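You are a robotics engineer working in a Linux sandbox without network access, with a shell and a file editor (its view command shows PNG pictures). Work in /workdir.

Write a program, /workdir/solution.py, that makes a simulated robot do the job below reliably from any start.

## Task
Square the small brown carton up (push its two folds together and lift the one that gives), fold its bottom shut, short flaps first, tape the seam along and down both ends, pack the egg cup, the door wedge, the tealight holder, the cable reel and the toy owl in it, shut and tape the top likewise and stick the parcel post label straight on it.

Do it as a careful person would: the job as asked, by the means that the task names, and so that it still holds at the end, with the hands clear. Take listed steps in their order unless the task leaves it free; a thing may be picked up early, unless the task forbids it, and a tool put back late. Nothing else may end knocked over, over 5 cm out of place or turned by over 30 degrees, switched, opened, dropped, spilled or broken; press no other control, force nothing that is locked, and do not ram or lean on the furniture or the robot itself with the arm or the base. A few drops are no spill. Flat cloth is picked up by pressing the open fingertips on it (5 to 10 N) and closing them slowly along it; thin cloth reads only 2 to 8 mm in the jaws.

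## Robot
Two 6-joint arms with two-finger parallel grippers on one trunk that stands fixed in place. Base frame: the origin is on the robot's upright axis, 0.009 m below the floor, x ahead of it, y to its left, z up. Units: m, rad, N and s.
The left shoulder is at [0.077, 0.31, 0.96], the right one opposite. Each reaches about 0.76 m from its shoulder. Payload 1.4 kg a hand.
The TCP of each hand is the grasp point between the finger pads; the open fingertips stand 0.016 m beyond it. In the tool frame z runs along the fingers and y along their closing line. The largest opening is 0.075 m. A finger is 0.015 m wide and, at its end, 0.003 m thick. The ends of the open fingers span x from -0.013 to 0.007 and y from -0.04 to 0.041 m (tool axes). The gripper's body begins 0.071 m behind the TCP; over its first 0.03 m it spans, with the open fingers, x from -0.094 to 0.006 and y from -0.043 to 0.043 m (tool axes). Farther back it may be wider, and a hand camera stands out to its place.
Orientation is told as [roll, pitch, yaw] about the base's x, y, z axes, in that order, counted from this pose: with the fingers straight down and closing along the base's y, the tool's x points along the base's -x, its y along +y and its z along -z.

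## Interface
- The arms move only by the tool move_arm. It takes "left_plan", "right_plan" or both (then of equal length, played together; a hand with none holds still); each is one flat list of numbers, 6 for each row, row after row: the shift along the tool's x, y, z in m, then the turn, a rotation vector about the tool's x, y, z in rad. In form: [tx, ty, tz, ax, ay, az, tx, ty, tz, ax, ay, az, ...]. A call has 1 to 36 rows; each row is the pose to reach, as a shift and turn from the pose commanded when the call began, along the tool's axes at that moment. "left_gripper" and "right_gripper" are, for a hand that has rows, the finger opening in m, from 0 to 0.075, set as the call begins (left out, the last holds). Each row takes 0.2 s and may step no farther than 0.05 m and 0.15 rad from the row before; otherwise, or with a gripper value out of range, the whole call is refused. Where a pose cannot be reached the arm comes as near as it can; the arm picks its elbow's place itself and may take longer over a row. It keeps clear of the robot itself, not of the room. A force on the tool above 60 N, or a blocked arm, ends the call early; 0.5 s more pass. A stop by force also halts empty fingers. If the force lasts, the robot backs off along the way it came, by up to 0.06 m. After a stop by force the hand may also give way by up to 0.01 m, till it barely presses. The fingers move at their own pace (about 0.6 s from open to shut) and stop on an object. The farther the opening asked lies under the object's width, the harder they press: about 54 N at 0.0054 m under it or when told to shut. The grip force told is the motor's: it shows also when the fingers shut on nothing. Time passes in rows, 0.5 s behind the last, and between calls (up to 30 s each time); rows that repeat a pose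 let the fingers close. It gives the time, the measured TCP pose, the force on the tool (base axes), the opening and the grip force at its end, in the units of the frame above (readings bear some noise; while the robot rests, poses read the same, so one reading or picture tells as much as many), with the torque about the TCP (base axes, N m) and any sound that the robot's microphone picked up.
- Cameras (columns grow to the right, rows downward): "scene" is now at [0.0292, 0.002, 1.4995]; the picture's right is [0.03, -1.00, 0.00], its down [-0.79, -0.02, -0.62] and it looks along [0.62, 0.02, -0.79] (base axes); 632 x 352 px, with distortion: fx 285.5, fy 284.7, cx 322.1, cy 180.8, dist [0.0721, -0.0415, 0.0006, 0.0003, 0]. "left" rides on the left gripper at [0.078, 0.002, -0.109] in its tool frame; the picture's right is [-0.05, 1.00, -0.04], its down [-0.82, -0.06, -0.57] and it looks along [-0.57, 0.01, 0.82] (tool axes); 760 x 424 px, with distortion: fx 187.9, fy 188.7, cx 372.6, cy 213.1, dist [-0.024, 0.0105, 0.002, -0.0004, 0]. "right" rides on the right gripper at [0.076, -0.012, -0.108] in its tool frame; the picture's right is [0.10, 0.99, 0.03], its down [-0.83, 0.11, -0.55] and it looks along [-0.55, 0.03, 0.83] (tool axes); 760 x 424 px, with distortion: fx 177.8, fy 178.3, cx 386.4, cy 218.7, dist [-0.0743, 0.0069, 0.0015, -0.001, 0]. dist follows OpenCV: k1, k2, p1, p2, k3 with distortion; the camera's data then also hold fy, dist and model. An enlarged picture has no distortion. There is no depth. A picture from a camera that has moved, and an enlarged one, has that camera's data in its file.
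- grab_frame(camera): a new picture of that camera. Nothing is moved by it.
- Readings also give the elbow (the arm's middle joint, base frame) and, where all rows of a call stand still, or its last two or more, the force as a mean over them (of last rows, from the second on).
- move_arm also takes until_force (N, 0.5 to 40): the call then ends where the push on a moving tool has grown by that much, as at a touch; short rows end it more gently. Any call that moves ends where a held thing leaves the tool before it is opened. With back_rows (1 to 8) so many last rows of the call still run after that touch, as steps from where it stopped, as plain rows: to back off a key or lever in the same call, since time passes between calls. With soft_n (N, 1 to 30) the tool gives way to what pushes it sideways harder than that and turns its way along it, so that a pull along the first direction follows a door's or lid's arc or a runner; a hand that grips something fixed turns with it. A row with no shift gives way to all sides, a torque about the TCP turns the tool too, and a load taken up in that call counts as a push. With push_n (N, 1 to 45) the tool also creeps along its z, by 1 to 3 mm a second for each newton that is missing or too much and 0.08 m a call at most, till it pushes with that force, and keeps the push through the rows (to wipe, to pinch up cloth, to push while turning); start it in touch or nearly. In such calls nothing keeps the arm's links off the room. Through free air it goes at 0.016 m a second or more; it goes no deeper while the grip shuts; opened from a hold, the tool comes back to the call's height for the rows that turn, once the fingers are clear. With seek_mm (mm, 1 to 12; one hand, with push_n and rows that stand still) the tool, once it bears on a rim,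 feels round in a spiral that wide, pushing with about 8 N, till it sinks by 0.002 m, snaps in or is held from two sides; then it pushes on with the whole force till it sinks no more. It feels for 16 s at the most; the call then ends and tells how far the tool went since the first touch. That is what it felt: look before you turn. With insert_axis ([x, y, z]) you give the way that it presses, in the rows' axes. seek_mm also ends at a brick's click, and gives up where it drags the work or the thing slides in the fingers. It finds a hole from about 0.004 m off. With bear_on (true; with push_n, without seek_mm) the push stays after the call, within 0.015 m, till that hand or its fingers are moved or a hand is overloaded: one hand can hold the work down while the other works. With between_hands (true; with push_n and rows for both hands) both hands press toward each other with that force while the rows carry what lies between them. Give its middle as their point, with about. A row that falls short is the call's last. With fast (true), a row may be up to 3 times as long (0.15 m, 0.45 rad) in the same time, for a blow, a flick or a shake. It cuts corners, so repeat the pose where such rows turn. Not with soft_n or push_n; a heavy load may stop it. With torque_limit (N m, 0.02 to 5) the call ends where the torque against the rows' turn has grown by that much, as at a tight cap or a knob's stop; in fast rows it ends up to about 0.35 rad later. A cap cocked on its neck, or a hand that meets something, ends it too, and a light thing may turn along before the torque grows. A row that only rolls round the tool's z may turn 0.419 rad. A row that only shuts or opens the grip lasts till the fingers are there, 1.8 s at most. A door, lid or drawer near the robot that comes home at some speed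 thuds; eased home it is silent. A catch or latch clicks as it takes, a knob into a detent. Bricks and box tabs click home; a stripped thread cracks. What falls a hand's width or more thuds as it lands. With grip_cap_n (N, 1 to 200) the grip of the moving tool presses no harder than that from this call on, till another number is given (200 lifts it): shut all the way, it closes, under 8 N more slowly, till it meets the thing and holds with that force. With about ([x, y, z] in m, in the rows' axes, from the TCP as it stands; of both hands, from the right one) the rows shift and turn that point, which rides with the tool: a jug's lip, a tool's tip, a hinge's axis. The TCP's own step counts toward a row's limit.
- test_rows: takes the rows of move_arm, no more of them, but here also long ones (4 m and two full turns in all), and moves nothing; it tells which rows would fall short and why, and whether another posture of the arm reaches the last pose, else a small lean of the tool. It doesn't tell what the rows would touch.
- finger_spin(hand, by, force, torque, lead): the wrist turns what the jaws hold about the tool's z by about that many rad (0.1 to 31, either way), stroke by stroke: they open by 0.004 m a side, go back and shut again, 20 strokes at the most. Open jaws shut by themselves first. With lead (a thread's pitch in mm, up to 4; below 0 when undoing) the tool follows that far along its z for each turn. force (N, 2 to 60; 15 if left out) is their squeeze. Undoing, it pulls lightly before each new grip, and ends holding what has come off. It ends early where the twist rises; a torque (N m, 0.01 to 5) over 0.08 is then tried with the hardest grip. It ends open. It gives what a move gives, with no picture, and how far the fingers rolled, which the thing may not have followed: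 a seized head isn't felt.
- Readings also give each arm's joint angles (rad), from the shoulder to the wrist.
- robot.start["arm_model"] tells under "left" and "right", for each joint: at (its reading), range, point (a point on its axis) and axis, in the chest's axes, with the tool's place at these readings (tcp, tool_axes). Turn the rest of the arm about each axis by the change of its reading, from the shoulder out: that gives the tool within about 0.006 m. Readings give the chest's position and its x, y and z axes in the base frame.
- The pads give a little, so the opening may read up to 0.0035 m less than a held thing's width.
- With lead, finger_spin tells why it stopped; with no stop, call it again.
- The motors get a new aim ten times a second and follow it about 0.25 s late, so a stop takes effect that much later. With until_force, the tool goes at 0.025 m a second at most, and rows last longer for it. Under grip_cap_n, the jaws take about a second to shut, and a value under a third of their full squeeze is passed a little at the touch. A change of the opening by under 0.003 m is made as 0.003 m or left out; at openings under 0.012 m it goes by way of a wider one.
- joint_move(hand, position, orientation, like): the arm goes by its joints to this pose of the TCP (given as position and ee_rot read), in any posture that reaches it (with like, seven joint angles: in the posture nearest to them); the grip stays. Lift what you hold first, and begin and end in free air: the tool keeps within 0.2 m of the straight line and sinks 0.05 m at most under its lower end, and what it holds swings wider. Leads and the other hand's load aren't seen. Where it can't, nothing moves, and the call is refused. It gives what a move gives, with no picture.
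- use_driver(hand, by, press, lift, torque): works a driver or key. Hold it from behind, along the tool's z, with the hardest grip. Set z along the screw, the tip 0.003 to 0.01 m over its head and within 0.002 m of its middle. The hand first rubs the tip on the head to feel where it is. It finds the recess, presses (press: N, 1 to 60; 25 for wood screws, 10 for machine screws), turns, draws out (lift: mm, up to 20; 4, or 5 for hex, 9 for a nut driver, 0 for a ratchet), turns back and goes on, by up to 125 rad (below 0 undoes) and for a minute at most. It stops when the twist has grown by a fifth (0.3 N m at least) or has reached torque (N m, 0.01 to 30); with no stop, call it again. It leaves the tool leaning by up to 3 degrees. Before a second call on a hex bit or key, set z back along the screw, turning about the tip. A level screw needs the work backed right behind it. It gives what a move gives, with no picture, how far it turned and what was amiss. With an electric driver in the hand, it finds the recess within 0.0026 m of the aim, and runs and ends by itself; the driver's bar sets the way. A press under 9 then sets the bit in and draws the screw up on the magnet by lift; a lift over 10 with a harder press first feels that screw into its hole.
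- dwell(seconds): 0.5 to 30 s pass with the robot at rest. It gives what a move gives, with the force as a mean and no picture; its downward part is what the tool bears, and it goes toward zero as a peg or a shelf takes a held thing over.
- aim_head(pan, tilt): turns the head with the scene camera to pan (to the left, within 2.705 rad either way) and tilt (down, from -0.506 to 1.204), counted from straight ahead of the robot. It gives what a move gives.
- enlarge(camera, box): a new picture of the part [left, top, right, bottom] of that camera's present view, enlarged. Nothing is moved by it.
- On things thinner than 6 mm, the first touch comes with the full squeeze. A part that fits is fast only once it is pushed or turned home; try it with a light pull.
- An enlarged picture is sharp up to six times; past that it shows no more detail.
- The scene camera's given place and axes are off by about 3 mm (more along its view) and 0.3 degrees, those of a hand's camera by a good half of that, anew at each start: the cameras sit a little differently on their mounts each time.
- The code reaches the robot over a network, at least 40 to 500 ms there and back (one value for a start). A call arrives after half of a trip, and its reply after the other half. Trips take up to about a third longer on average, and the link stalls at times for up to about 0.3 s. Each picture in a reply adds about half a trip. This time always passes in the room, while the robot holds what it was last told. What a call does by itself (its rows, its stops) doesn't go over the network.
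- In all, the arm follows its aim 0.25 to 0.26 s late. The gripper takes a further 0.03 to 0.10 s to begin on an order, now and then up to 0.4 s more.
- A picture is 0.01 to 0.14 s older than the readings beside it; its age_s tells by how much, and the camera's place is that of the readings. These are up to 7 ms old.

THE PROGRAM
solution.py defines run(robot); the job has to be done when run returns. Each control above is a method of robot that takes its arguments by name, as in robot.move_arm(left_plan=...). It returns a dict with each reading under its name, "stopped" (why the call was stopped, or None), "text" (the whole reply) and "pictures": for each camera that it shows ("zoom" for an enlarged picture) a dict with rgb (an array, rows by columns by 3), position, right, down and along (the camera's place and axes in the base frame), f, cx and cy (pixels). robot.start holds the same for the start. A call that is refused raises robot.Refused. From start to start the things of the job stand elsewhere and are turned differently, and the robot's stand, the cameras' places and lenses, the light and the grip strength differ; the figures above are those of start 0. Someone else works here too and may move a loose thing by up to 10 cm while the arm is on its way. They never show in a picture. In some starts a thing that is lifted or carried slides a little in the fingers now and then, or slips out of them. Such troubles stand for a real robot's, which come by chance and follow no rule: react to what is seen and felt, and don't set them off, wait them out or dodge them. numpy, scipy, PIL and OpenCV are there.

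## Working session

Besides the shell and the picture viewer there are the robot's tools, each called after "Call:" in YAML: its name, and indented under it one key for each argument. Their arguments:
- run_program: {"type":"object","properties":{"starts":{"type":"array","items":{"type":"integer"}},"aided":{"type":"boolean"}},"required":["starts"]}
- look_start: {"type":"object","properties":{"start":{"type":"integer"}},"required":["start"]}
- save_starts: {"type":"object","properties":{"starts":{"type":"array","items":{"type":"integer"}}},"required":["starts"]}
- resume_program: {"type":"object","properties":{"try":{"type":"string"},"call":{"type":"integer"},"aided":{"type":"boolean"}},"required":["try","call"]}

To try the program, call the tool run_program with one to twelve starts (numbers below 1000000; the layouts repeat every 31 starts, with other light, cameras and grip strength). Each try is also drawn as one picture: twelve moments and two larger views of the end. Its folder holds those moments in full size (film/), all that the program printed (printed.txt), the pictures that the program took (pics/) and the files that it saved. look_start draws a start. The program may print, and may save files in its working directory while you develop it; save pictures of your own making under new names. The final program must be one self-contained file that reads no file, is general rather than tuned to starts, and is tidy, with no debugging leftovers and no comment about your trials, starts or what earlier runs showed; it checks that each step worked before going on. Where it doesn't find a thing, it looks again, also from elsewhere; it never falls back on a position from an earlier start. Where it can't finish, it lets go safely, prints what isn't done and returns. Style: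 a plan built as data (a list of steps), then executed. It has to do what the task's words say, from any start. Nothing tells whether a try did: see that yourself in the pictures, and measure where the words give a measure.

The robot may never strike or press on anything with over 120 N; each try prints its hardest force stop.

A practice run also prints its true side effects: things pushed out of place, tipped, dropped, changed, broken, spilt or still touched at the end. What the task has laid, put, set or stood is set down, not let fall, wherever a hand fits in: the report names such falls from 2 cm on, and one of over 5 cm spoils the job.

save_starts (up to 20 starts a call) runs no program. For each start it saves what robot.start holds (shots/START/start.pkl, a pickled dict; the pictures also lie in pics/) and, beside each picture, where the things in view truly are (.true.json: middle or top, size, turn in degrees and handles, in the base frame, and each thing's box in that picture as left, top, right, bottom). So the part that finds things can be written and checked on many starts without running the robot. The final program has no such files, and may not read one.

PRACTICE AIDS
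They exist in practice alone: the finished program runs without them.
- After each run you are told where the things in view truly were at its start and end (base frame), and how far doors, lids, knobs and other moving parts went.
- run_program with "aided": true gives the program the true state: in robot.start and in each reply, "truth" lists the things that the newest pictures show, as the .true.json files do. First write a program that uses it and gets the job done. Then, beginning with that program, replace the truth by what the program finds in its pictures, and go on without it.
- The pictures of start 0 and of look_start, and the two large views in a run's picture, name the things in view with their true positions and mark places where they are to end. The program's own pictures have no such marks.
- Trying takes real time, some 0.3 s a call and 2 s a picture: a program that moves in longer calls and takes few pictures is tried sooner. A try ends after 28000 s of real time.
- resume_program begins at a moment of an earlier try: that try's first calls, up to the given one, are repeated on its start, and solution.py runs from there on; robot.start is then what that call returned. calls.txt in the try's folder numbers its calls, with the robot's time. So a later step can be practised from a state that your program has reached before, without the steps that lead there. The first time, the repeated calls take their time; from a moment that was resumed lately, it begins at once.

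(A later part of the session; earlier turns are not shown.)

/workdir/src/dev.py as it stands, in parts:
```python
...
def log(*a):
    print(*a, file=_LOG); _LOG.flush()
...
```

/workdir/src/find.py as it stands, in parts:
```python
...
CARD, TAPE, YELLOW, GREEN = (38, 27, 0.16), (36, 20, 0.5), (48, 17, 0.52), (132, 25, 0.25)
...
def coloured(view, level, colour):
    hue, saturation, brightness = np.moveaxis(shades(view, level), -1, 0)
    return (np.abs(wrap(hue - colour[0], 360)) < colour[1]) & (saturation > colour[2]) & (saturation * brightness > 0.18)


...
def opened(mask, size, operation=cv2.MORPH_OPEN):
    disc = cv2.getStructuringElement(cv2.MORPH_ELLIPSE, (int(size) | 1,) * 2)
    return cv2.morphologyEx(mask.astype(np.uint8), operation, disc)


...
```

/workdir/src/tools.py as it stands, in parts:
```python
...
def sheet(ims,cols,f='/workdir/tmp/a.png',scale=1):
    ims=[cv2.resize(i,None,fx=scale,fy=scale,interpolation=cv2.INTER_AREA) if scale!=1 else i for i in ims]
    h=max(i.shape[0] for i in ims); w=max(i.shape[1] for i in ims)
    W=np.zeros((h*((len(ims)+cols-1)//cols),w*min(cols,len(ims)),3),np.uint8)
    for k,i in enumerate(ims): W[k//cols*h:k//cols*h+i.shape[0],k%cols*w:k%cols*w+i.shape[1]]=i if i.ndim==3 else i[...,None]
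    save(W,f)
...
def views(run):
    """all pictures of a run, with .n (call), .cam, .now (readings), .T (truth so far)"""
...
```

Call:
run_program:
  starts: [8,1]
  aided: true

```text
start 8: the program ran to its end; ended at 1139 s after 402 calls; force stops 0; side effects: none; picture: runs/063_start8/film.png
truly, at the start (base frame, m): small brown carton middle [0.455, -0.203, 0.751], turned -89.0 degrees; egg cup middle [0.54, 0.042, 0.775], turned -149.0 degrees; small brown carton inside top [0.41, -0.204, 0.828], turned -89.0 degrees; door wedge middle [0.689, 0.049, 0.769], turned 43.0 degrees; tealight holder middle [0.614, 0.083, 0.769], turned -68.0 degrees; cable reel middle [0.612, 0.005, 0.765], turned -78.0 degrees; toy owl middle [0.552, 0.098, 0.773], turned -97.0 degrees; parcel post label middle [0.671, -0.143, 0.825], turned -96.0 degrees; small brown carton left bottom flap middle [0.369, -0.169, 0.758], turned to 0.0 degrees (shut 90.0, open 0.0); small brown carton front bottom flap middle [0.366, -0.204, 0.751], turned to 0.0 degrees (shut 90.0, open 0.0); small brown carton left wall middle [0.454, -0.168, 0.758], turned to 2.0 degrees (shut 90.0, open 0.0); small brown carton back bottom flap middle [0.368, -0.354, 0.76], turned to 0.0 degrees (shut 90.0, open 0.0); small brown carton back wall middle [0.457, -0.353, 0.76], turned to 178.0 degrees (shut 90.0, open 0.0); small brown carton left top flap middle [0.539, -0.166, 0.758], turned to 0.0 degrees (shut 90.0, open 0.0); small brown carton front top flap middle [0.544, -0.201, 0.751], turned to 0.0 degrees (shut 90.0, open 0.0); small brown carton back top flap middle [0.546, -0.351, 0.76], turned to 0.0 degrees (shut 90.0, open 0.0)
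truly, at the end (base frame, m): small brown carton middle [0.311, -0.303, 0.802], turned 88.0 degrees; egg cup middle [0.348, -0.011, 0.771], turned 171.0 degrees; door wedge middle [0.702, 0.035, 0.769], turned 65.0 degrees; tealight holder middle [0.614, 0.083, 0.769], turned -68.0 degrees; cable reel middle [0.612, 0.005, 0.765], turned -78.0 degrees; toy owl middle [0.552, 0.098, 0.773], turned -97.0 degrees; parcel post label middle [0.671, -0.143, 0.825], turned -96.0 degrees; small brown carton left top flap middle [0.385, -0.418, 0.887], turned to 0.7 degrees (shut 90.0, open 0.0); small brown carton front top flap middle [0.312, -0.304, 0.891], turned to 1.0 degrees (shut 90.0, open 0.0); small brown carton left wall middle [0.385, -0.418, 0.802], turned to 90.4 degrees (shut 90.0, open 0.0); blue tape gun middle [0.338, -0.723, 0.778], turned -129.0 degrees; small brown carton left bottom flap middle [0.386, -0.38, 0.758], turned to 94.9 degrees (shut 90.0, open 0.0); small brown carton back top flap middle [0.468, -0.31, 0.89], turned to -4.6 degrees (shut 90.0, open 0.0)
truly, parts that move: small brown carton left bottom flap turns from 90 (shut) to 0 (open) degrees: 0 at the start, -0.9 to 159.8 on the way, 94.9 at the end; small brown carton front bottom flap turns from 90 (shut) to 0 (open) degrees: 0 at the start, -2 to 90.8 on the way, 90.5 at the end; small brown carton left wall turns from 90 (shut) to 0 (open) degrees: 2 at the start, 2 to 135 on the way, 90.4 at the end; small brown carton back bottom flap turns from 90 (shut) to 0 (open) degrees: 0 at the start, -18.5 to 91.1 on the way, 90.6 at the end; small brown carton back wall turns from 90 (shut) to 0 (open) degrees: 178 at the start, 45 to 178 on the way, 89.6 at the end; small brown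 carton left top flap turns from 90 (shut) to 0 (open) degrees: 0 at the start, 0 to 0.8 on the way, 0.7 at the end; small brown carton front top flap turns from 90 (shut) to 0 (open) degrees: 0 at the start, -0.5 to 1.5 on the way, 1 at the end; small brown carton back top flap turns from 90 (shut) to 0 (open) degrees: 0 at the start, -16.9 to 1.7 on the way, -4.6 at the end
square the carton up: a fingertip has slipped off its fold
tape the bottom seam from one end: the tape has not stuck to the seam
pack the egg cup: the egg cup has been moved
pack the door wedge: the door wedge is not in the hand

start 1: the program ran to its end; ended at 2335 s after 757 calls; force stops 0; side effects: none; picture: runs/063_start1/film.png
truly, at the start (base frame, m): small brown carton middle [0.458, -0.255, 0.74], turned -80.0 degrees; egg cup middle [0.513, 0.153, 0.764], turned 84.0 degrees; small brown carton inside top [0.414, -0.263, 0.817], turned -80.0 degrees; door wedge middle [0.48, -0.01, 0.759], turned -159.0 degrees; tealight holder middle [0.507, 0.082, 0.758], turned -23.0 degrees; cable reel middle [0.441, 0.051, 0.755], turned 36.0 degrees; toy owl middle [0.43, 0.13, 0.763], turned 103.0 degrees; parcel post label middle [0.761, -0.164, 0.813], turned -97.0 degrees; small brown carton left bottom flap middle [0.368, -0.235, 0.746], turned to 0.0 degrees (shut 90.0, open 0.0); small brown carton front bottom flap middle [0.37, -0.27, 0.74], turned to 0.0 degrees (shut 90.0, open 0.0); small brown carton left wall middle [0.452, -0.221, 0.746], turned to 2.0 degrees (shut 90.0, open 0.0); small brown carton back bottom flap middle [0.396, -0.418, 0.749], turned to 0.0 degrees (shut 90.0, open 0.0); small brown carton left top flap middle [0.536, -0.206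, 0.746], turned to 0.0 degrees (shut 90.0, open 0.0); small brown carton back wall middle [0.484, -0.403, 0.749], turned to 178.0 degrees (shut 90.0, open 0.0); small brown carton front top flap middle [0.545, -0.24, 0.74], turned to 0.0 degrees (shut 90.0, open 0.0); small brown carton back top flap middle [0.571, -0.388, 0.749], turned to 0.0 degrees (shut 90.0, open 0.0)
truly, at the end (base frame, m): small brown carton middle [0.526, -0.203, 0.791], turned -84.0 degrees; toy owl middle [0.425, -0.258, 0.766], turned 4.0 degrees; parcel post label middle [0.415, -0.208, 0.843], turned 7.0 degrees
truly, parts that move: small brown carton left bottom flap turns from 90 (shut) to 0 (open) degrees: 0 at the start, -0.6 to 144 on the way, 89.7 at the end; small brown carton front bottom flap turns from 90 (shut) to 0 (open) degrees: 0 at the start, -2.6 to 90.4 on the way, 90 at the end; small brown carton left wall turns from 90 (shut) to 0 (open) degrees: 2 at the start, 2 to 135 on the way, 89.8 at the end; small brown carton back bottom flap turns from 90 (shut) to 0 (open) degrees: 0 at the start, -17.1 to 90.4 on the way, 90 at the end; small brown carton left top flap turns from 90 (shut) to 0 (open) degrees: 0 at the start, 0 to 133.3 on the way, 90 at the end; small brown carton back wall turns from 90 (shut) to 0 (open) degrees: 178 at the start, 45 to 178 on the way, 90.2 at the end; small brown carton front top flap turns from 90 (shut) to 0 (open) degrees: 0 at the start, -0.5 to 90.3 on the way, 89.9 at the end; small brown carton back top flap turns from 90 (shut) to 0 (open) degrees: 0 at the start, -15.9 to 90.4 on the way, 90.3 at the end
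pack the toy owl: the toy owl is not in the hand
pack the toy owl: the carton is not to be seen
flip: the tape gun has been moved
flip: the tape gun has been moved
```

```bash
cd /workdir; ls -la --time-style=full-iso runs/063*/log.txt solution.py runs/063*/ck_1?.pkl | awk '{print $7,$9}'
```

```text
18:12:56.686642063 runs/063_start1/ck_14.pkl
19:00:50.821750871 runs/063_start1/log.txt
18:12:56.430366900 runs/063_start8/ck_17.pkl
18:35:57.269687875 runs/063_start8/log.txt
18:11:01.338044749 solution.py
```

```bash
cd /workdir
./lg 063_start1 150 | awk '/===== pack the toy owl/{p=1} /===== fold the short top/{p=0} /===== stick/{p=1} p' | grep -v '^ true\|^>> \[.*\] \[.*\] \[.*\] \[' | head -70; ./zs 063_start1 5 300 660 760
```

```text
===== pack the toy owl attempt 0 call 433 t 1269.1 cpu 41
steer 0.3 l 0,0 r 1,1
carton [0.381 -0.338 0.796] yaw -82.6 corner 88.8 [90 90 90 90 -1 1 1 -5] share 0.91 cover 0.97 off [0 0 0]
carton [0.413 -0.333 0.796] yaw -94.9 corner 88.8 [90 90 90 90 -1 1 0 -5] share 0.86 cover 0.96 off [-11 1 0]
item toy owl [0.427 0.128 0.767 ] 0.0016
choose grip_for_packing r [225, 22] 1.24 [0.4 1 ]
item toy owl [0.427 0.128 0.767 ] 0.0016
item toy owl [0.425 0.129 0.767 ] 0.0022
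hover toy owl [-2 1 0] 0.0
take left toy owl 0.0 0.042 [2 1 3]
XXXXX the toy owl is not in the hand call 453
>> [0 -0.4 -1.1] [-0.8 0.2 -2 ] [0.337, -0.328, 0.791] 85.0 90
carton [0.413 -0.333 0.796] yaw -94.9 corner 88.8 [90 90 90 90 -1 1 1 -5] share 0.85 cover 0.96 off [0 0 0]
===== pack the toy owl attempt 1 call 457 t 1335.8 cpu 43
packed? toy owl [] (([-0.364, -0.016, -0.026]), 0)
item toy owl [0.427 0.030 0.767 ] 0.0014
choose grip_for_packing r [180, 22] 0.11 
item toy owl [0.427 0.030 0.767 ] 0.0013
item toy owl [0.426 0.032 0.767 ] 0.0019
hover toy owl [-1 2 0] 0.0
take right toy owl 0.040 0.041 [2 0 4]
carton [0.413 -0.332 0.796] yaw -95.0 corner 88.8 [90 90 90 90 -1 1 1 -5] share 0.78 cover 0.89 off [0 1 0]
carton [0.413 -0.332 0.796] yaw -95.1 corner 88.7 [90 90 90 90 -1 1 1 -5] share 0.78 cover 0.89 off [0 1 0]
carton [0.413 -0.333 0.796] yaw -95.0 corner 88.8 [90 90 90 90 -1 1 1 -5] share 0.82 cover 0.90 off [0 0 0]
carton [0.413 -0.333 0.796] yaw -95.0 corner 88.8 [90 90 90 90 -1 1 1 -5] share 0.80 cover 0.90 off [0 0 0]
carton [0.413 -0.332 0.796] yaw -95.0 corner 88.8 [90 90 90 90 -1 0 1 -5] share 0.82 cover 0.89 off [0 1 0]
carton [0.413 -0.333 0.796] yaw -94.9 corner 88.9 [90 90 90 90 -1 1 1 -5] share 0.79 cover 0.89 off [0 0 0]
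carton [0.408 -0.340 0.796] yaw -94.9 corner 83.5 [90 90 90 90 -1 1 1 -5] share 0.61 cover 0.58 off [-5 -7 0]
carton [0.337 -0.344 0.796] yaw -90.5 corner 85.1 [90 90 90 90 -1 1 1 -5] share 0.28 cover 0.98 off [-76 -11 0]
XXXXX the carton is not to be seen call 475
>> [-0.1 0.3 1.5] [-0.7 -0.1 3.4] [0.337, -0.328, 0.791] 85.0 90
carton [0.413 -0.333 0.796] yaw -94.9 corner 88.8 [90 90 90 90 -1 1 1 -5] share 0.85 cover 0.96 off [0 0 0]
===== pack the toy owl attempt 2 call 483 t 1391.5 cpu 46
packed? toy owl [] (([-0.365, -0.015, -0.026]), 0)
item toy owl [0.427 0.032 0.767 ] 0.0014
choose grip_for_packing r [195, 22] 0.07 
item toy owl [0.427 0.032 0.767 ] 0.0014
item toy owl [0.426 0.034 0.767 ] 0.0018
hover toy owl [-1 2 0] 0.0
take right toy owl 0.041 0.041 [2 1 6]
carton [0.413 -0.333 0.796] yaw -95.0 corner 88.7 [90 90 90 90 -1 1 1 -5] share 0.82 cover 0.91 off [0 1 0]
carton [0.413 -0.333 0.796] yaw -95.0 corner 88.7 [90 90 90 90 -1 1 1 -5] share 0.82 cover 0.91 off [0 1 0]
carton [0.413 -0.333 0.796] yaw -94.8 corner 88.8 [90 90 90 90 -1 1 1 -5] share 0.80 cover 0.96 off [0 -1 0]
packed? toy owl [(([-0.045, 0.037]), 0.0011)] (([-0.043, 0.038, -0.025]), 0)
carton [0.418 -0.333 0.796] yaw -95.9 corner 88.7 [90 90 90 90 -2 1 1 -5] share 0.90 cover 0.97 off [5 0 0]
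===== stick the label on attempt 0 call 695 t 2151.8 cpu 68
label [0.759 -0.162 0.819 172.7] 0.0004
label plan ((1.3725656737184904), 'right', (1, -20), 28, (22, 180, -1, 0))
carton [0.449 -0.210 0.796] yaw -83.5 corner 89.9 [90 90 90 90 90 90 90 90] share 0.64 cover 0.98 off [0 0 0]
label [0.759 -0.162 0.819 172.7] 0.0004
label plan ((1.3846668899916825), 'right', (1, -20), 28, (22, 180, -1, 0))
label [0.759 -0.163 0.819 173.9] 0.0001
label None 1.0000
carton [0.449 -0.210 0.796] yaw -83.4 corner 90.1 [90 90 90 90 90 90 90 90] share 0.53 cover 0.97 off [0 0 0]
steer 0.3 l 1,1,1,1,1
carton [0.449 -0.211 0.796] yaw -83.6 corner 89.9 [90 90 90 90 90 90 90 90] share 0.65 cover 0.97 off [0 0 0]
label [0.415 -0.208 0.846 97.8] 0.0004
label on lid [-0.006 -0.033 -0.002 -178.6]
===== put the tape gun back attempt 0 call 724 t 2247.6 cpu 70
gun [0.460 -0.595 0.773 65.2] 1.33 [1828, 6107]
choose move_gun 1 [0.489 -0.592 0.773 177.8] [25 0 -1] [25.0, 0.0, -1.0] -0.63 [0.2 2.4 0 ]
gun [0.459 -0.594 0.773 65.9] 1.33 [1818, 6049]
gun [0.464 -0.594 0.773 66.6] 1.34 [905, 2262]
hover tape gun [5 0 0] 0.7
take right tape gun 0.021 0.023 [2 0 6]
gun [0.490 -0.592 0.773 175.5] 1.37 [1233, 4997]
===== flip attempt 0 call 740 t 2281.4 cpu 72
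gun [0.489 -0.592 0.773 175.8] 1.37 [1261, 5032]
choose move_gun 10 [0.425 -0.580 0.761 | 90.0 6.5 -120.0] [35 292 -1] [35.0, 270.0, -1.0] 4.89 [5.4 20.1 2.1]
gun [0.490 -0.592 0.773 176.2] 1.37 [1170, 4943]
24
```

View /workdir/tmp/a.png

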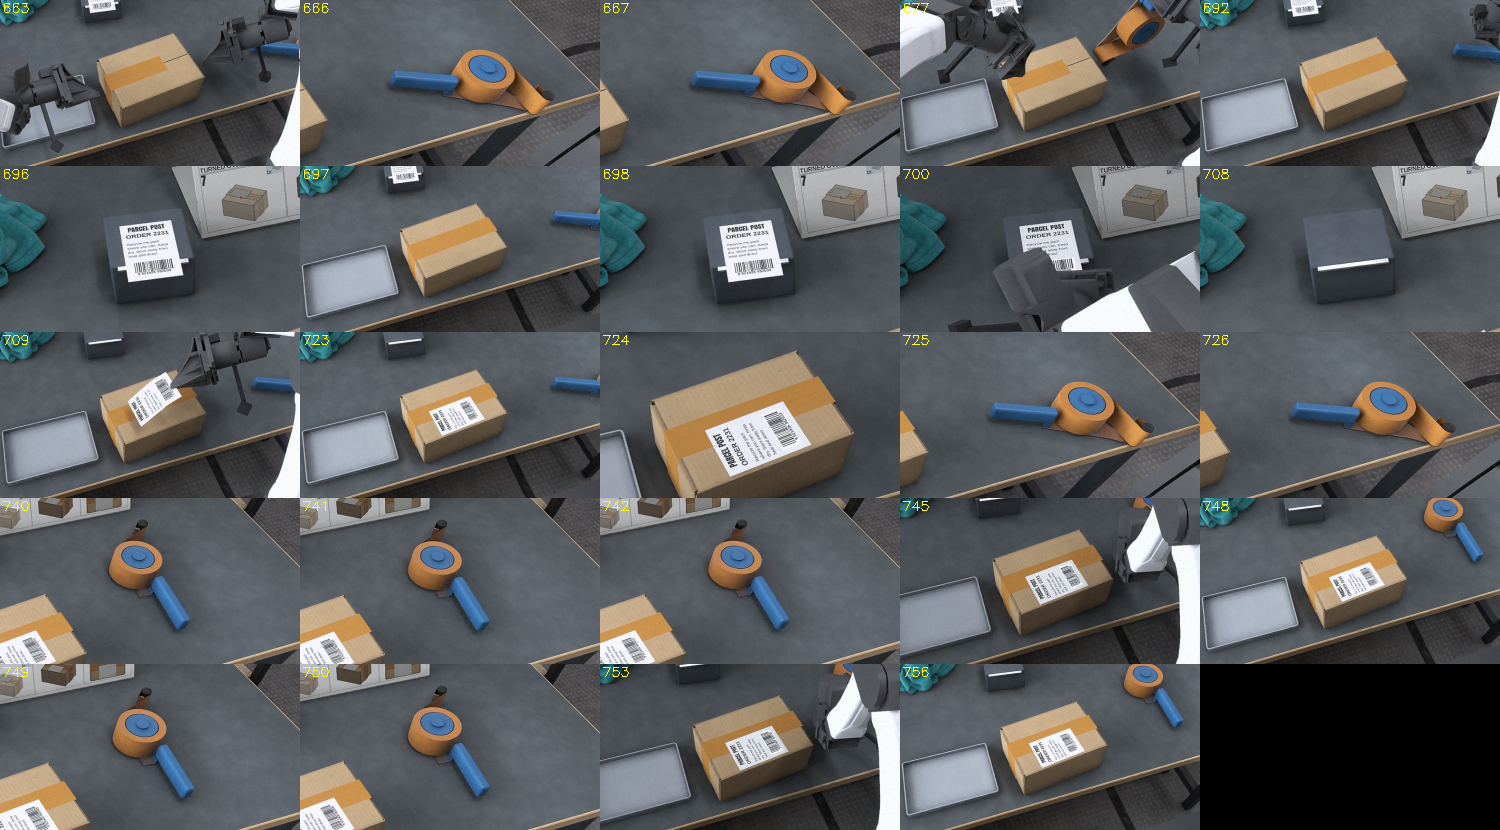

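```bash
cd /workdir; ./lg 063_start1 150 | awk '/===== flip attempt 0/{p=1} /attempt 1/{p=0} p' | tail -6 | grep -v '^carton\|^ true\|^>>'; echo; A='lw' ./lg 063_start8 150 | awk '/===== square.*attempt 0/{p=1} /===== square.*attempt 1/{p=0} /===== tape the bottom seam from one end/{p=1} /===== turn the/{p=0} /===== pack/{p=1} p' | grep -v '^ true\|^carton\|^gun' | head -90
```

```text
gun [0.502 -0.602 0.764 | 0.0 4.0 -172.9] 1.37 [1266, 1620]
hover tape gun [12 -4 -2] 179.6
XXXXX the tape gun has been moved call 744

===== square the carton up attempt 0 call 79 t 132.4 cpu 7
choose slide l [0, 30] 0.08 
choose slide r [30, 30] 0.31 
>> [([1, 0, 4]), ([-1, 5, 1])] [-0.6 -4.7 -0.5] [0.1 3.6 1.6] [0.447, -0.215, 0.754] -90.0 1 lw=2
choose square_up l [0, 35] 0.13 
choose square_up r [30, 35] 0.53 
choose square_up r [10] 0.20 
>> [([-1, -5, -5]), ([1, 1, -1])] [-0.4 -3.5 -6.6] [-0.1 6.1 -1.2] [0.447, -0.216, 0.751] -91.0 0 lw=2
>> [([-1, -4, -4]), ([-2, 7, 0])] [-0.4 -11.6 -7 ] [0.4 15.5 0.7] [0.448, -0.212, 0.751] -91.0 0 lw=11
>> [([-2, -1, -6]), ([-3, 7, -1])] [-0.3 -5.9 -7.4] [0.5 7.9 -0.2] [0.447, -0.211, 0.751] -92.0 0 lw=30
>> [([0, 1, -5]), ([-1, -1, -3])] [-0.4 -1.6 -2.9] [0.2 3.3 0.2] [0.453, -0.212, 0.753] -93.0 1 lw=56
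>> [([0, 0, -5]), ([-1, 2, -1])] [-0.4 -1.3 -3 ] [0.8 2 0.4] [0.452, -0.213, 0.753] -93.0 1 lw=84
>> [([0, -1, -6]), ([-8, -12, -27])] [0 1 1.5] [0.3 1 -2.4] [0.448, -0.237, 0.751] -95.0 0 lw=133
XXXXX a fingertip has slipped off its fold call 99
>> [0 1 1.5] [0.3 1 -2.4] [0.448, -0.237, 0.751] -95.0 0 lw=133
===== tape the bottom seam from one end attempt 0 call 211 t 637.1 cpu 19
hover tape gun [5 -1 0] 1.0
take right tape gun 0.021 0.023 [1 -2 6]
choose lay_strip l [0, 45] 0.10 
grasp [2.9 -0.3 -0.9 -0.1 4.2 -0.6] 0.0001
>> ('holding', ([-0.1019, -0.0106, -0.008])) [-0.1 -0.5 -21.7] [-2 -0.1 0.2] [0.309, -0.187, 0.876] -94.0 90 lw=91
>> [0.119 -0.000 -0.028 ] [-0.1 -0.5 -21.6] [1.8 5.6 -2.9] [0.31, -0.187, 0.876] -94.0 90 lw=91
>> [0.120 0.002 -0.048] [-0.1 -0.5 -21.6] [0.5 4.1 -1.4] [0.31, -0.187, 0.876] -94.0 90 lw=91
 !! heard: rip
>> [0.103 0.007 0.023] [-0.1 -0.5 -21.6] [-0.4 -0.1 -1.5] [0.31, -0.187, 0.876] -94.0 90 lw=91
 !! heard: snap
>> [-0.030 -0.002 0.009] [-0.2 -0.4 -21.4] [-0.2 0.8 -6.4] [0.31, -0.187, 0.876] -94.0 90 lw=91
>> [-0.010 0.006 0.152] [-0.2 -0.4 -21.3] [-1.2 0.1 -0.3] [0.31, -0.187, 0.876] -94.0 90 lw=91
tape [0.01 0 0 0 0.01 0.01]
tape [0.15 0.26 0.31 0.02 0.04 -0.02]
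XXXXX the tape has not stuck to the seam call 241
>> [0 0 1.2] [-0.1 -0.2 1.7] [0.312, -0.194, 0.876] -95.0 90 lw=90
===== tape the bottom seam from one end attempt 1 call 243 t 719.7 cpu 21
hover tape gun [4 -1 0] 1.2
take right tape gun 0.021 0.023 [1 -2 5]
choose lay_strip l [0, 45] 0.19 
grasp [3.5 -0.3 -0.7 -0.1 3.4 -0.5] 0.0000
>> ('holding', ([-0.0913, -0.0034, -0.003])) [-0.3 1 -20.3] [-2 0 0] [0.311, -0.193, 0.876] -95.0 90 lw=90
 !! heard: rip
>> [0.120 0.000 -0.025] [-0.3 0.9 -20.3] [2 5.4 -2.7] [0.311, -0.193, 0.876] -95.0 90 lw=90
>> [0.120 0.001 -0.048] [-0.3 0.9 -20.4] [1.2 4.3 -1.8] [0.311, -0.193, 0.876] -95.0 90 lw=90
 !! heard: rip
>> [0.103 0.006 0.022] [-0.2 0.7 -20.5] [-0.6 -0.1 -1.1] [0.31, -0.192, 0.877] -95.0 90 lw=90
 !! heard: rip
>> [0.094 -0.061 -0.038] [-0.4 -2.1 -21.3] [-2.1 10.9 1.8] [0.307, -0.174, 0.883] -98.0 90 lw=91
 !! heard: rip, snap
>> [-0.009 0.004 0.152] [-0.2 0.3 -19.6] [1.3 1.3 -2.2] [0.308, -0.184, 0.876] -97.0 90 lw=90
tape [-0.02 -0.02 -0.01 -0.02 -0.01 0.32]
tape [0.41 0.41 0.42 0.41 0.42 0.77]
tape [0.74 0.73 0.73]
===== pack the egg cup attempt 0 call 357 t 1038.0 cpu 35
item egg cup [0.536 0.042 0.773 ] 0.0004
choose grip_for_packing r [30, 0] 1300.00 [1000 1000]
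item egg cup [0.536 0.042 0.773 ] 0.0005
item egg cup [0.532 0.041 0.773 ] 0.0007
hover egg cup [-3 -1 0] 0.0
take left egg cup 0.044 0.045 [1 0 6]
item egg cup [0.385 -0.088 0.769 ] 0.0005
choose grip_for_packing r [165, 0] 0.00 
item egg cup [0.385 -0.088 0.769 ] 0.0006
item egg cup [0.349 -0.008 0.769 ] 0.0008
hover egg cup [-36 80 0] 0.0
XXXXX the egg cup has been moved call 378
>> [0 -0.4 -1.6] [0.3 -0.2 1.2] [0.311, -0.303, 0.802] 88.0 90 lw=90?
===== pack the egg cup attempt 1 call 382 t 1094.6 cpu 37
packed? egg cup [(([-0.288, -0.05 ]), 0.0026), (([-0.034, 0.077]), 0.0004), (([-0.261, -0.129]), 0.0015), (([-0.124, -0.047]), 0.0004), (([0.08 , 0.07
===== pack the door wedge attempt 0 call 386 t 1103.2 cpu 37
item door wedge [0.684 0.049 0.768 ] 0.0004
choose grip_for_packing r [0, 30] 1300.07 [1000 1000]
item door wedge [0.684 0.049 0.768 ] 0.0004
item door wedge [0.686 0.051 0.768 ] 0.0006
hover door wedge [2 3 0] 0.0
take left door wedge 0.0 0.034 [0 -1 7]
XXXXX the door wedge is not in the hand call 396
>> [0.3 0 -0.6] [0 0.5 -2.5] [0.311, -0.303, 0.802] 88.0 90 lw=90
===== pack the door wedge attempt 1 call 401 t 1136.2 cpu 38
```

```bash
cd /workdir && grep -A1 '^#39[0-6] move' runs/063_start8/log.txt | grep -v '^--\|^#' ; cat > tmp/v.py <<'E'
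import sys; sys.path.insert(0,'src')
from tools import *
ims=[]
for r,ns in (('063_start8',(238,240,383,391,397)),('063_start1',(744,))):
  for v in views(r):
    if v.n in ns or (v.cam!='scene' and 388<v.n<394 and r[-1]=='8'): print(r,v.n,v.cam); ims.append(v.rgb)
sheet(ims,3,scale=.66)
E
python3 tmp/v.py
```

```text
     l [0.6712 0.0368 0.8610 | 31.3 11.9 -130.9] F[-3.0, 1.3, 0.4] w0.0632
     l [0.6725 0.0375 0.8350 | 31.4 12.0 -130.8] F[0.4, -0.5, -0.3] w0.0632
     l [0.6728 0.0396 0.8238 | 31.4 12.1 -130.8] F[-0.7, -0.4, 1.5] w0.0632
     l [0.6739 0.0383 0.7960 | 31.5 12.1 -130.8] F[0.6, -0.6, 0.5] w0.0632
     l [0.6733 0.0385 0.7913 | 31.3 12.2 -131.1] F[-1.1, 0.4, 0.2] w0.0000
     l [0.6733 0.0385 0.7913 | 31.3 12.2 -131.1] F[-1.2, 0.9, 0.1] w0.0632
063_start8 238 scene
063_start8 240 right
063_start8 391 left
063_start8 397 scene
063_start1 744 right
```

View /workdir/tmp/a.png

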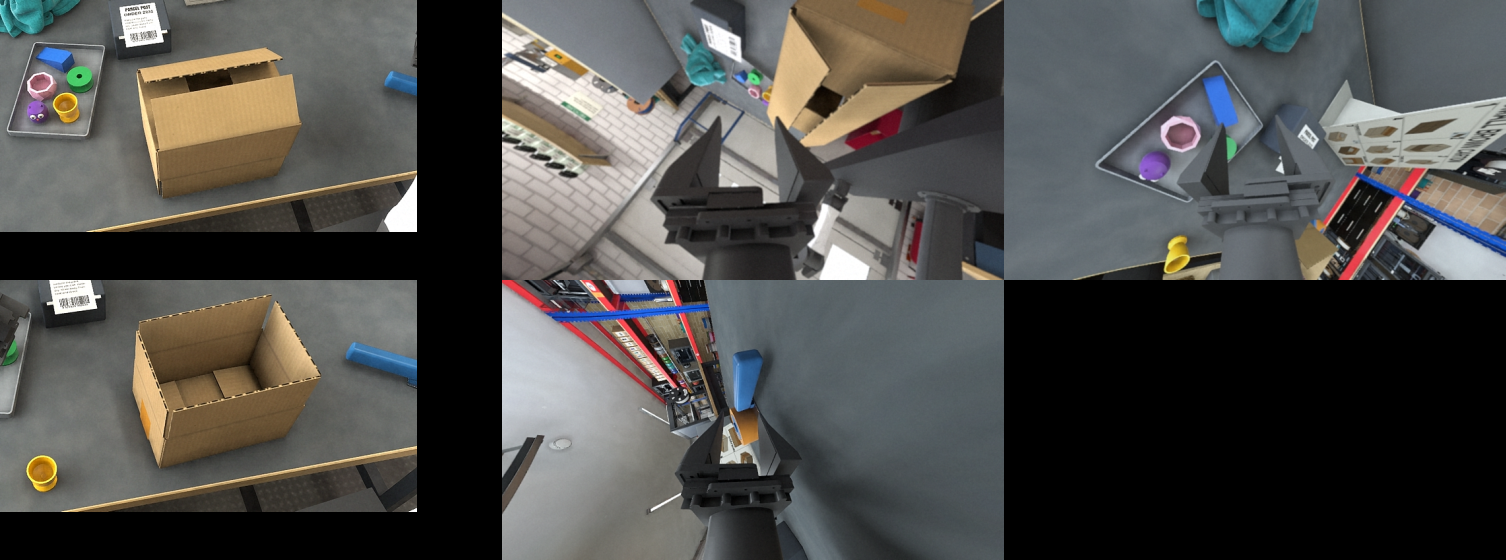

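```bash
cd /workdir && sed -n '/^def square_up/,$p' src/square.py
```

```text
def square_up(bench):
    """Pushes the folds together, lifts the right one, and holds the walls bent past square so that they stay square."""
    rig, goal, ignore = bench.rig, bench.squaring_place, ('carton', 'arm', 'table')
    for slack in (0.012, 0.025):
        fold = left_fold(bench)
        if bench.carton.corner < 10 * DEG and (norm(fold.p - goal.p) > slack or fold.angle_to(goal) > 7 * slack):
            slide(bench, goal)
    fold, corner = left_fold(bench), bench.carton.corner / DEG
    along = fold.R[:, 0]
    left, _ = choose(rig, 'left', {(slant, tilt): slant / 100 + abs(tilt - 40) / 40 for slant in range(0, 41, 5) for tilt in (30, 35, 40, 45, 50)},
                     lambda *o: [fold * anvil(*o).moved(-0.012 * AHEAD), fold * anvil(*o)], 0, [lying(fold, 92).panels(), ()], ignore)
    right, _ = choose(rig, 'right', {(slant, 35): abs(slant) / 100 for slant in range(-30, 61, 10)},
                      lambda *o: [fold * lifter(*o).moved(0.012 * AHEAD)] + [fold * lifter(*o, angle) for angle in (45, 85)], 0.01, None, ignore)
    (slant,), _ = choose(rig, 'right', {(slant,): slant / 50 for slant in range(0, 31, 5)},
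                         lambda slant: [fold * fork(slant, angle) for angle in (90, 135)], FORK, None, ignore)
    stop = fold * anvil(*left)

    def play(lefts, rights):
        rig.move({'left': lefts, 'right': rights}, step=0.01, rest=2)
        state(bench, [np.round((rig.pose(h).p - rig.aim[h].p) * 1000) for h in HANDS])  # DEV
        require(max(norm(rig.pose(h).p - rig.aim[h].p) for h in HANDS) < 0.03, 'a fingertip has slipped off its fold')

    def push(*stages):
        play([Aim(stop, 0.8 * force * along - (9 if angle < 60 else 4) * UP) for angle, force in stages],
             [Aim(fold * lifter(*right, angle), -force * along) for angle, force in stages])

    def bearing_down(*stages):
        return [Aim(fold * fork(slant, angle), -across * along - down * UP) for angle, across, down in stages]

    touch_folds(bench, fold, {'left': anvil(*left), 'right': lifter(*right, corner)})
    bench.expect(lying(fold, 92), bench.carton, lying(fold, 25), lying(fold, 55))
    if corner < 10:
        play(Aim(stop, 6 * along - 9 * UP), Aim(fold * lifter(*right), -7 * along - 3 * UP))
        push((6, 10), (10, 13), (12, 17 + 2 * bench.attempt))
        push((20, 13), (30, 9))
        push((40, 6), (50, 4), (60, 3))
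    push(*[(angle, 2.5) for angle in np.linspace(corner if corner >= 10 else 60, 86, 5)])
    rig.grip('right', FORK, 2)
    play([rig.aim['left']] * 2 + [stop.back(0.09), stop.back(0.09).moved(-0.08 * along)],
         bearing_down((90, 2.5, 1), (99, 2, 10), (108, 0, 10), (116, 0, 8)))
    play(rig.aim['left'], bearing_down((123, 0, 7), (130, 0, 6), (137, 0, 6)))
    rig.wait(90)
    state(bench, 'held')  # DEV
    rig.move({'right': bearing_down((125, 0, 4), (112, 0, 2), (100, 0, 0)) + [fold * fork(slant, 95).back(0.06)]}, step=0.01)
    rig.park()
    require(abs(bench.find_carton().corner / DEG - 94) < 8 + 2 * bench.attempt, 'the carton is not square')
```

```bash
cd /workdir && for r in 062_start6 062_start3 063_start1 063_start8; do ./lg $r | grep -A7 "holding" | grep '^>>' | awk '{gsub(/[][,()]/,""); if ($2 ~ /hold/) printf "\n%s h %s %s |", "'$r'", $3,$5; else printf " %s %s %s |", $2,$3,$4}'; done; echo; grep -h 'packed? egg' runs/06*/log.txt | sed 's/array//g; s/np.float64//g' | tr -s ' ' | cut -c1-330; cat > tmp/v.py <<'E'
import sys; sys.path.insert(0,'src')
from tools import *
import find
from find import *
ims=[]
for r in ('063_start8','063_start1','062_start6'):
  n=0
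  for l in open(f'runs/{r}/log.txt'):
    if 'grab_frame' in l: n=int(l.split()[0][1:])
    if 'packed? egg' in l: break
  v=[v for v in views(r) if v.n==n][0]
  m=opened(coloured(v,.745,YELLOW),3); im=v.rgb.copy(); cv2.drawContours(im,cv2.findContours(m,0,2)[0],-1,(255,0,255),1); ims.append(im[:330,130:630])
sheet(ims,3)
E
python3 tmp/v.py
```

```text
062_start6 h -0.1037 -0.007 | 0.125 0.003 -0.025 | 0.125 0.002 -0.049 | 0.103 0.005 0.021 |
062_start6 h -0.0971 -0.003 | 0.125 0.001 -0.026 | 0.125 0.001 -0.049 | 0.105 0.005 0.023 |
062_start3 h -0.0956 -0.001 | 0.125 0.004 -0.023 | 0.126 0.005 -0.048 | 0.102 0.006 0.023 |
062_start3 h -0.0935 0.000 | 0.125 0.003 -0.023 | 0.126 0.003 -0.050 | 0.103 0.006 0.021 |
062_start3 h -0.093 0 | 0.6 -1.1 -24.2 |
063_start1 h -0.0963 -0.006 | 0.117 -0.000 -0.024 | 0.120 0.002 -0.045 | 0.104 0.005 0.023 | -0.031 -0.003 0.007 |
063_start1 h -0.0941 -0.004 | 0.122 0.001 -0.027 | 0.122 0.001 -0.048 | 0.106 0.009 0.028 |
063_start1 h -0.1032 -0.003 | 0.122 0.003 -0.024 | 0.121 0.004 -0.049 | 0.104 0.008 0.026 |
063_start1 h -0.0975 -0.003 | 0.121 0.001 -0.027 | 0.122 0.002 -0.047 | 0.105 0.008 0.027 |
063_start8 h -0.1019 -0.008 | 0.119 -0.000 -0.028 | 0.120 0.002 -0.048 | 0.103 0.007 0.023 | -0.030 -0.002 0.009 | -0.010 0.006 0.152 |
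063_start8 h -0.0913 -0.003 | 0.120 0.000 -0.025 | 0.120 0.001 -0.048 | 0.103 0.006 0.022 | 0.094 -0.061 -0.038 |
063_start8 h -0.0949 -0.003 | 0.120 0.001 -0.023 | 0.120 0.001 -0.047 | 0.103 0.006 0.024 | -0.031 0.000 0.013 |
packed? egg cup [(([ 0.003, -0.002]), 0.0023)] (([ 0.005, -0.006, -0.028]), 0)
packed? egg cup [(([ 0.005, -0.004]), 0.0024)] (([ 0.003, -0.006, -0.027]), 0)
packed? egg cup [(([-0.001, -0.004]), 0.0021)] (([ 0.003, -0.008, -0.027]), 0)
packed? egg cup [(([-0.288, -0.05 ]), 0.0026), (([-0.034, 0.077]), 0.0004), (([-0.261, -0.129]), 0.0015), (([-0.124, -0.047]), 0.0004), (([0.08 , 0.077]), 0.0004)] (([-0.294, -0.051, -0.031]), 0)
```

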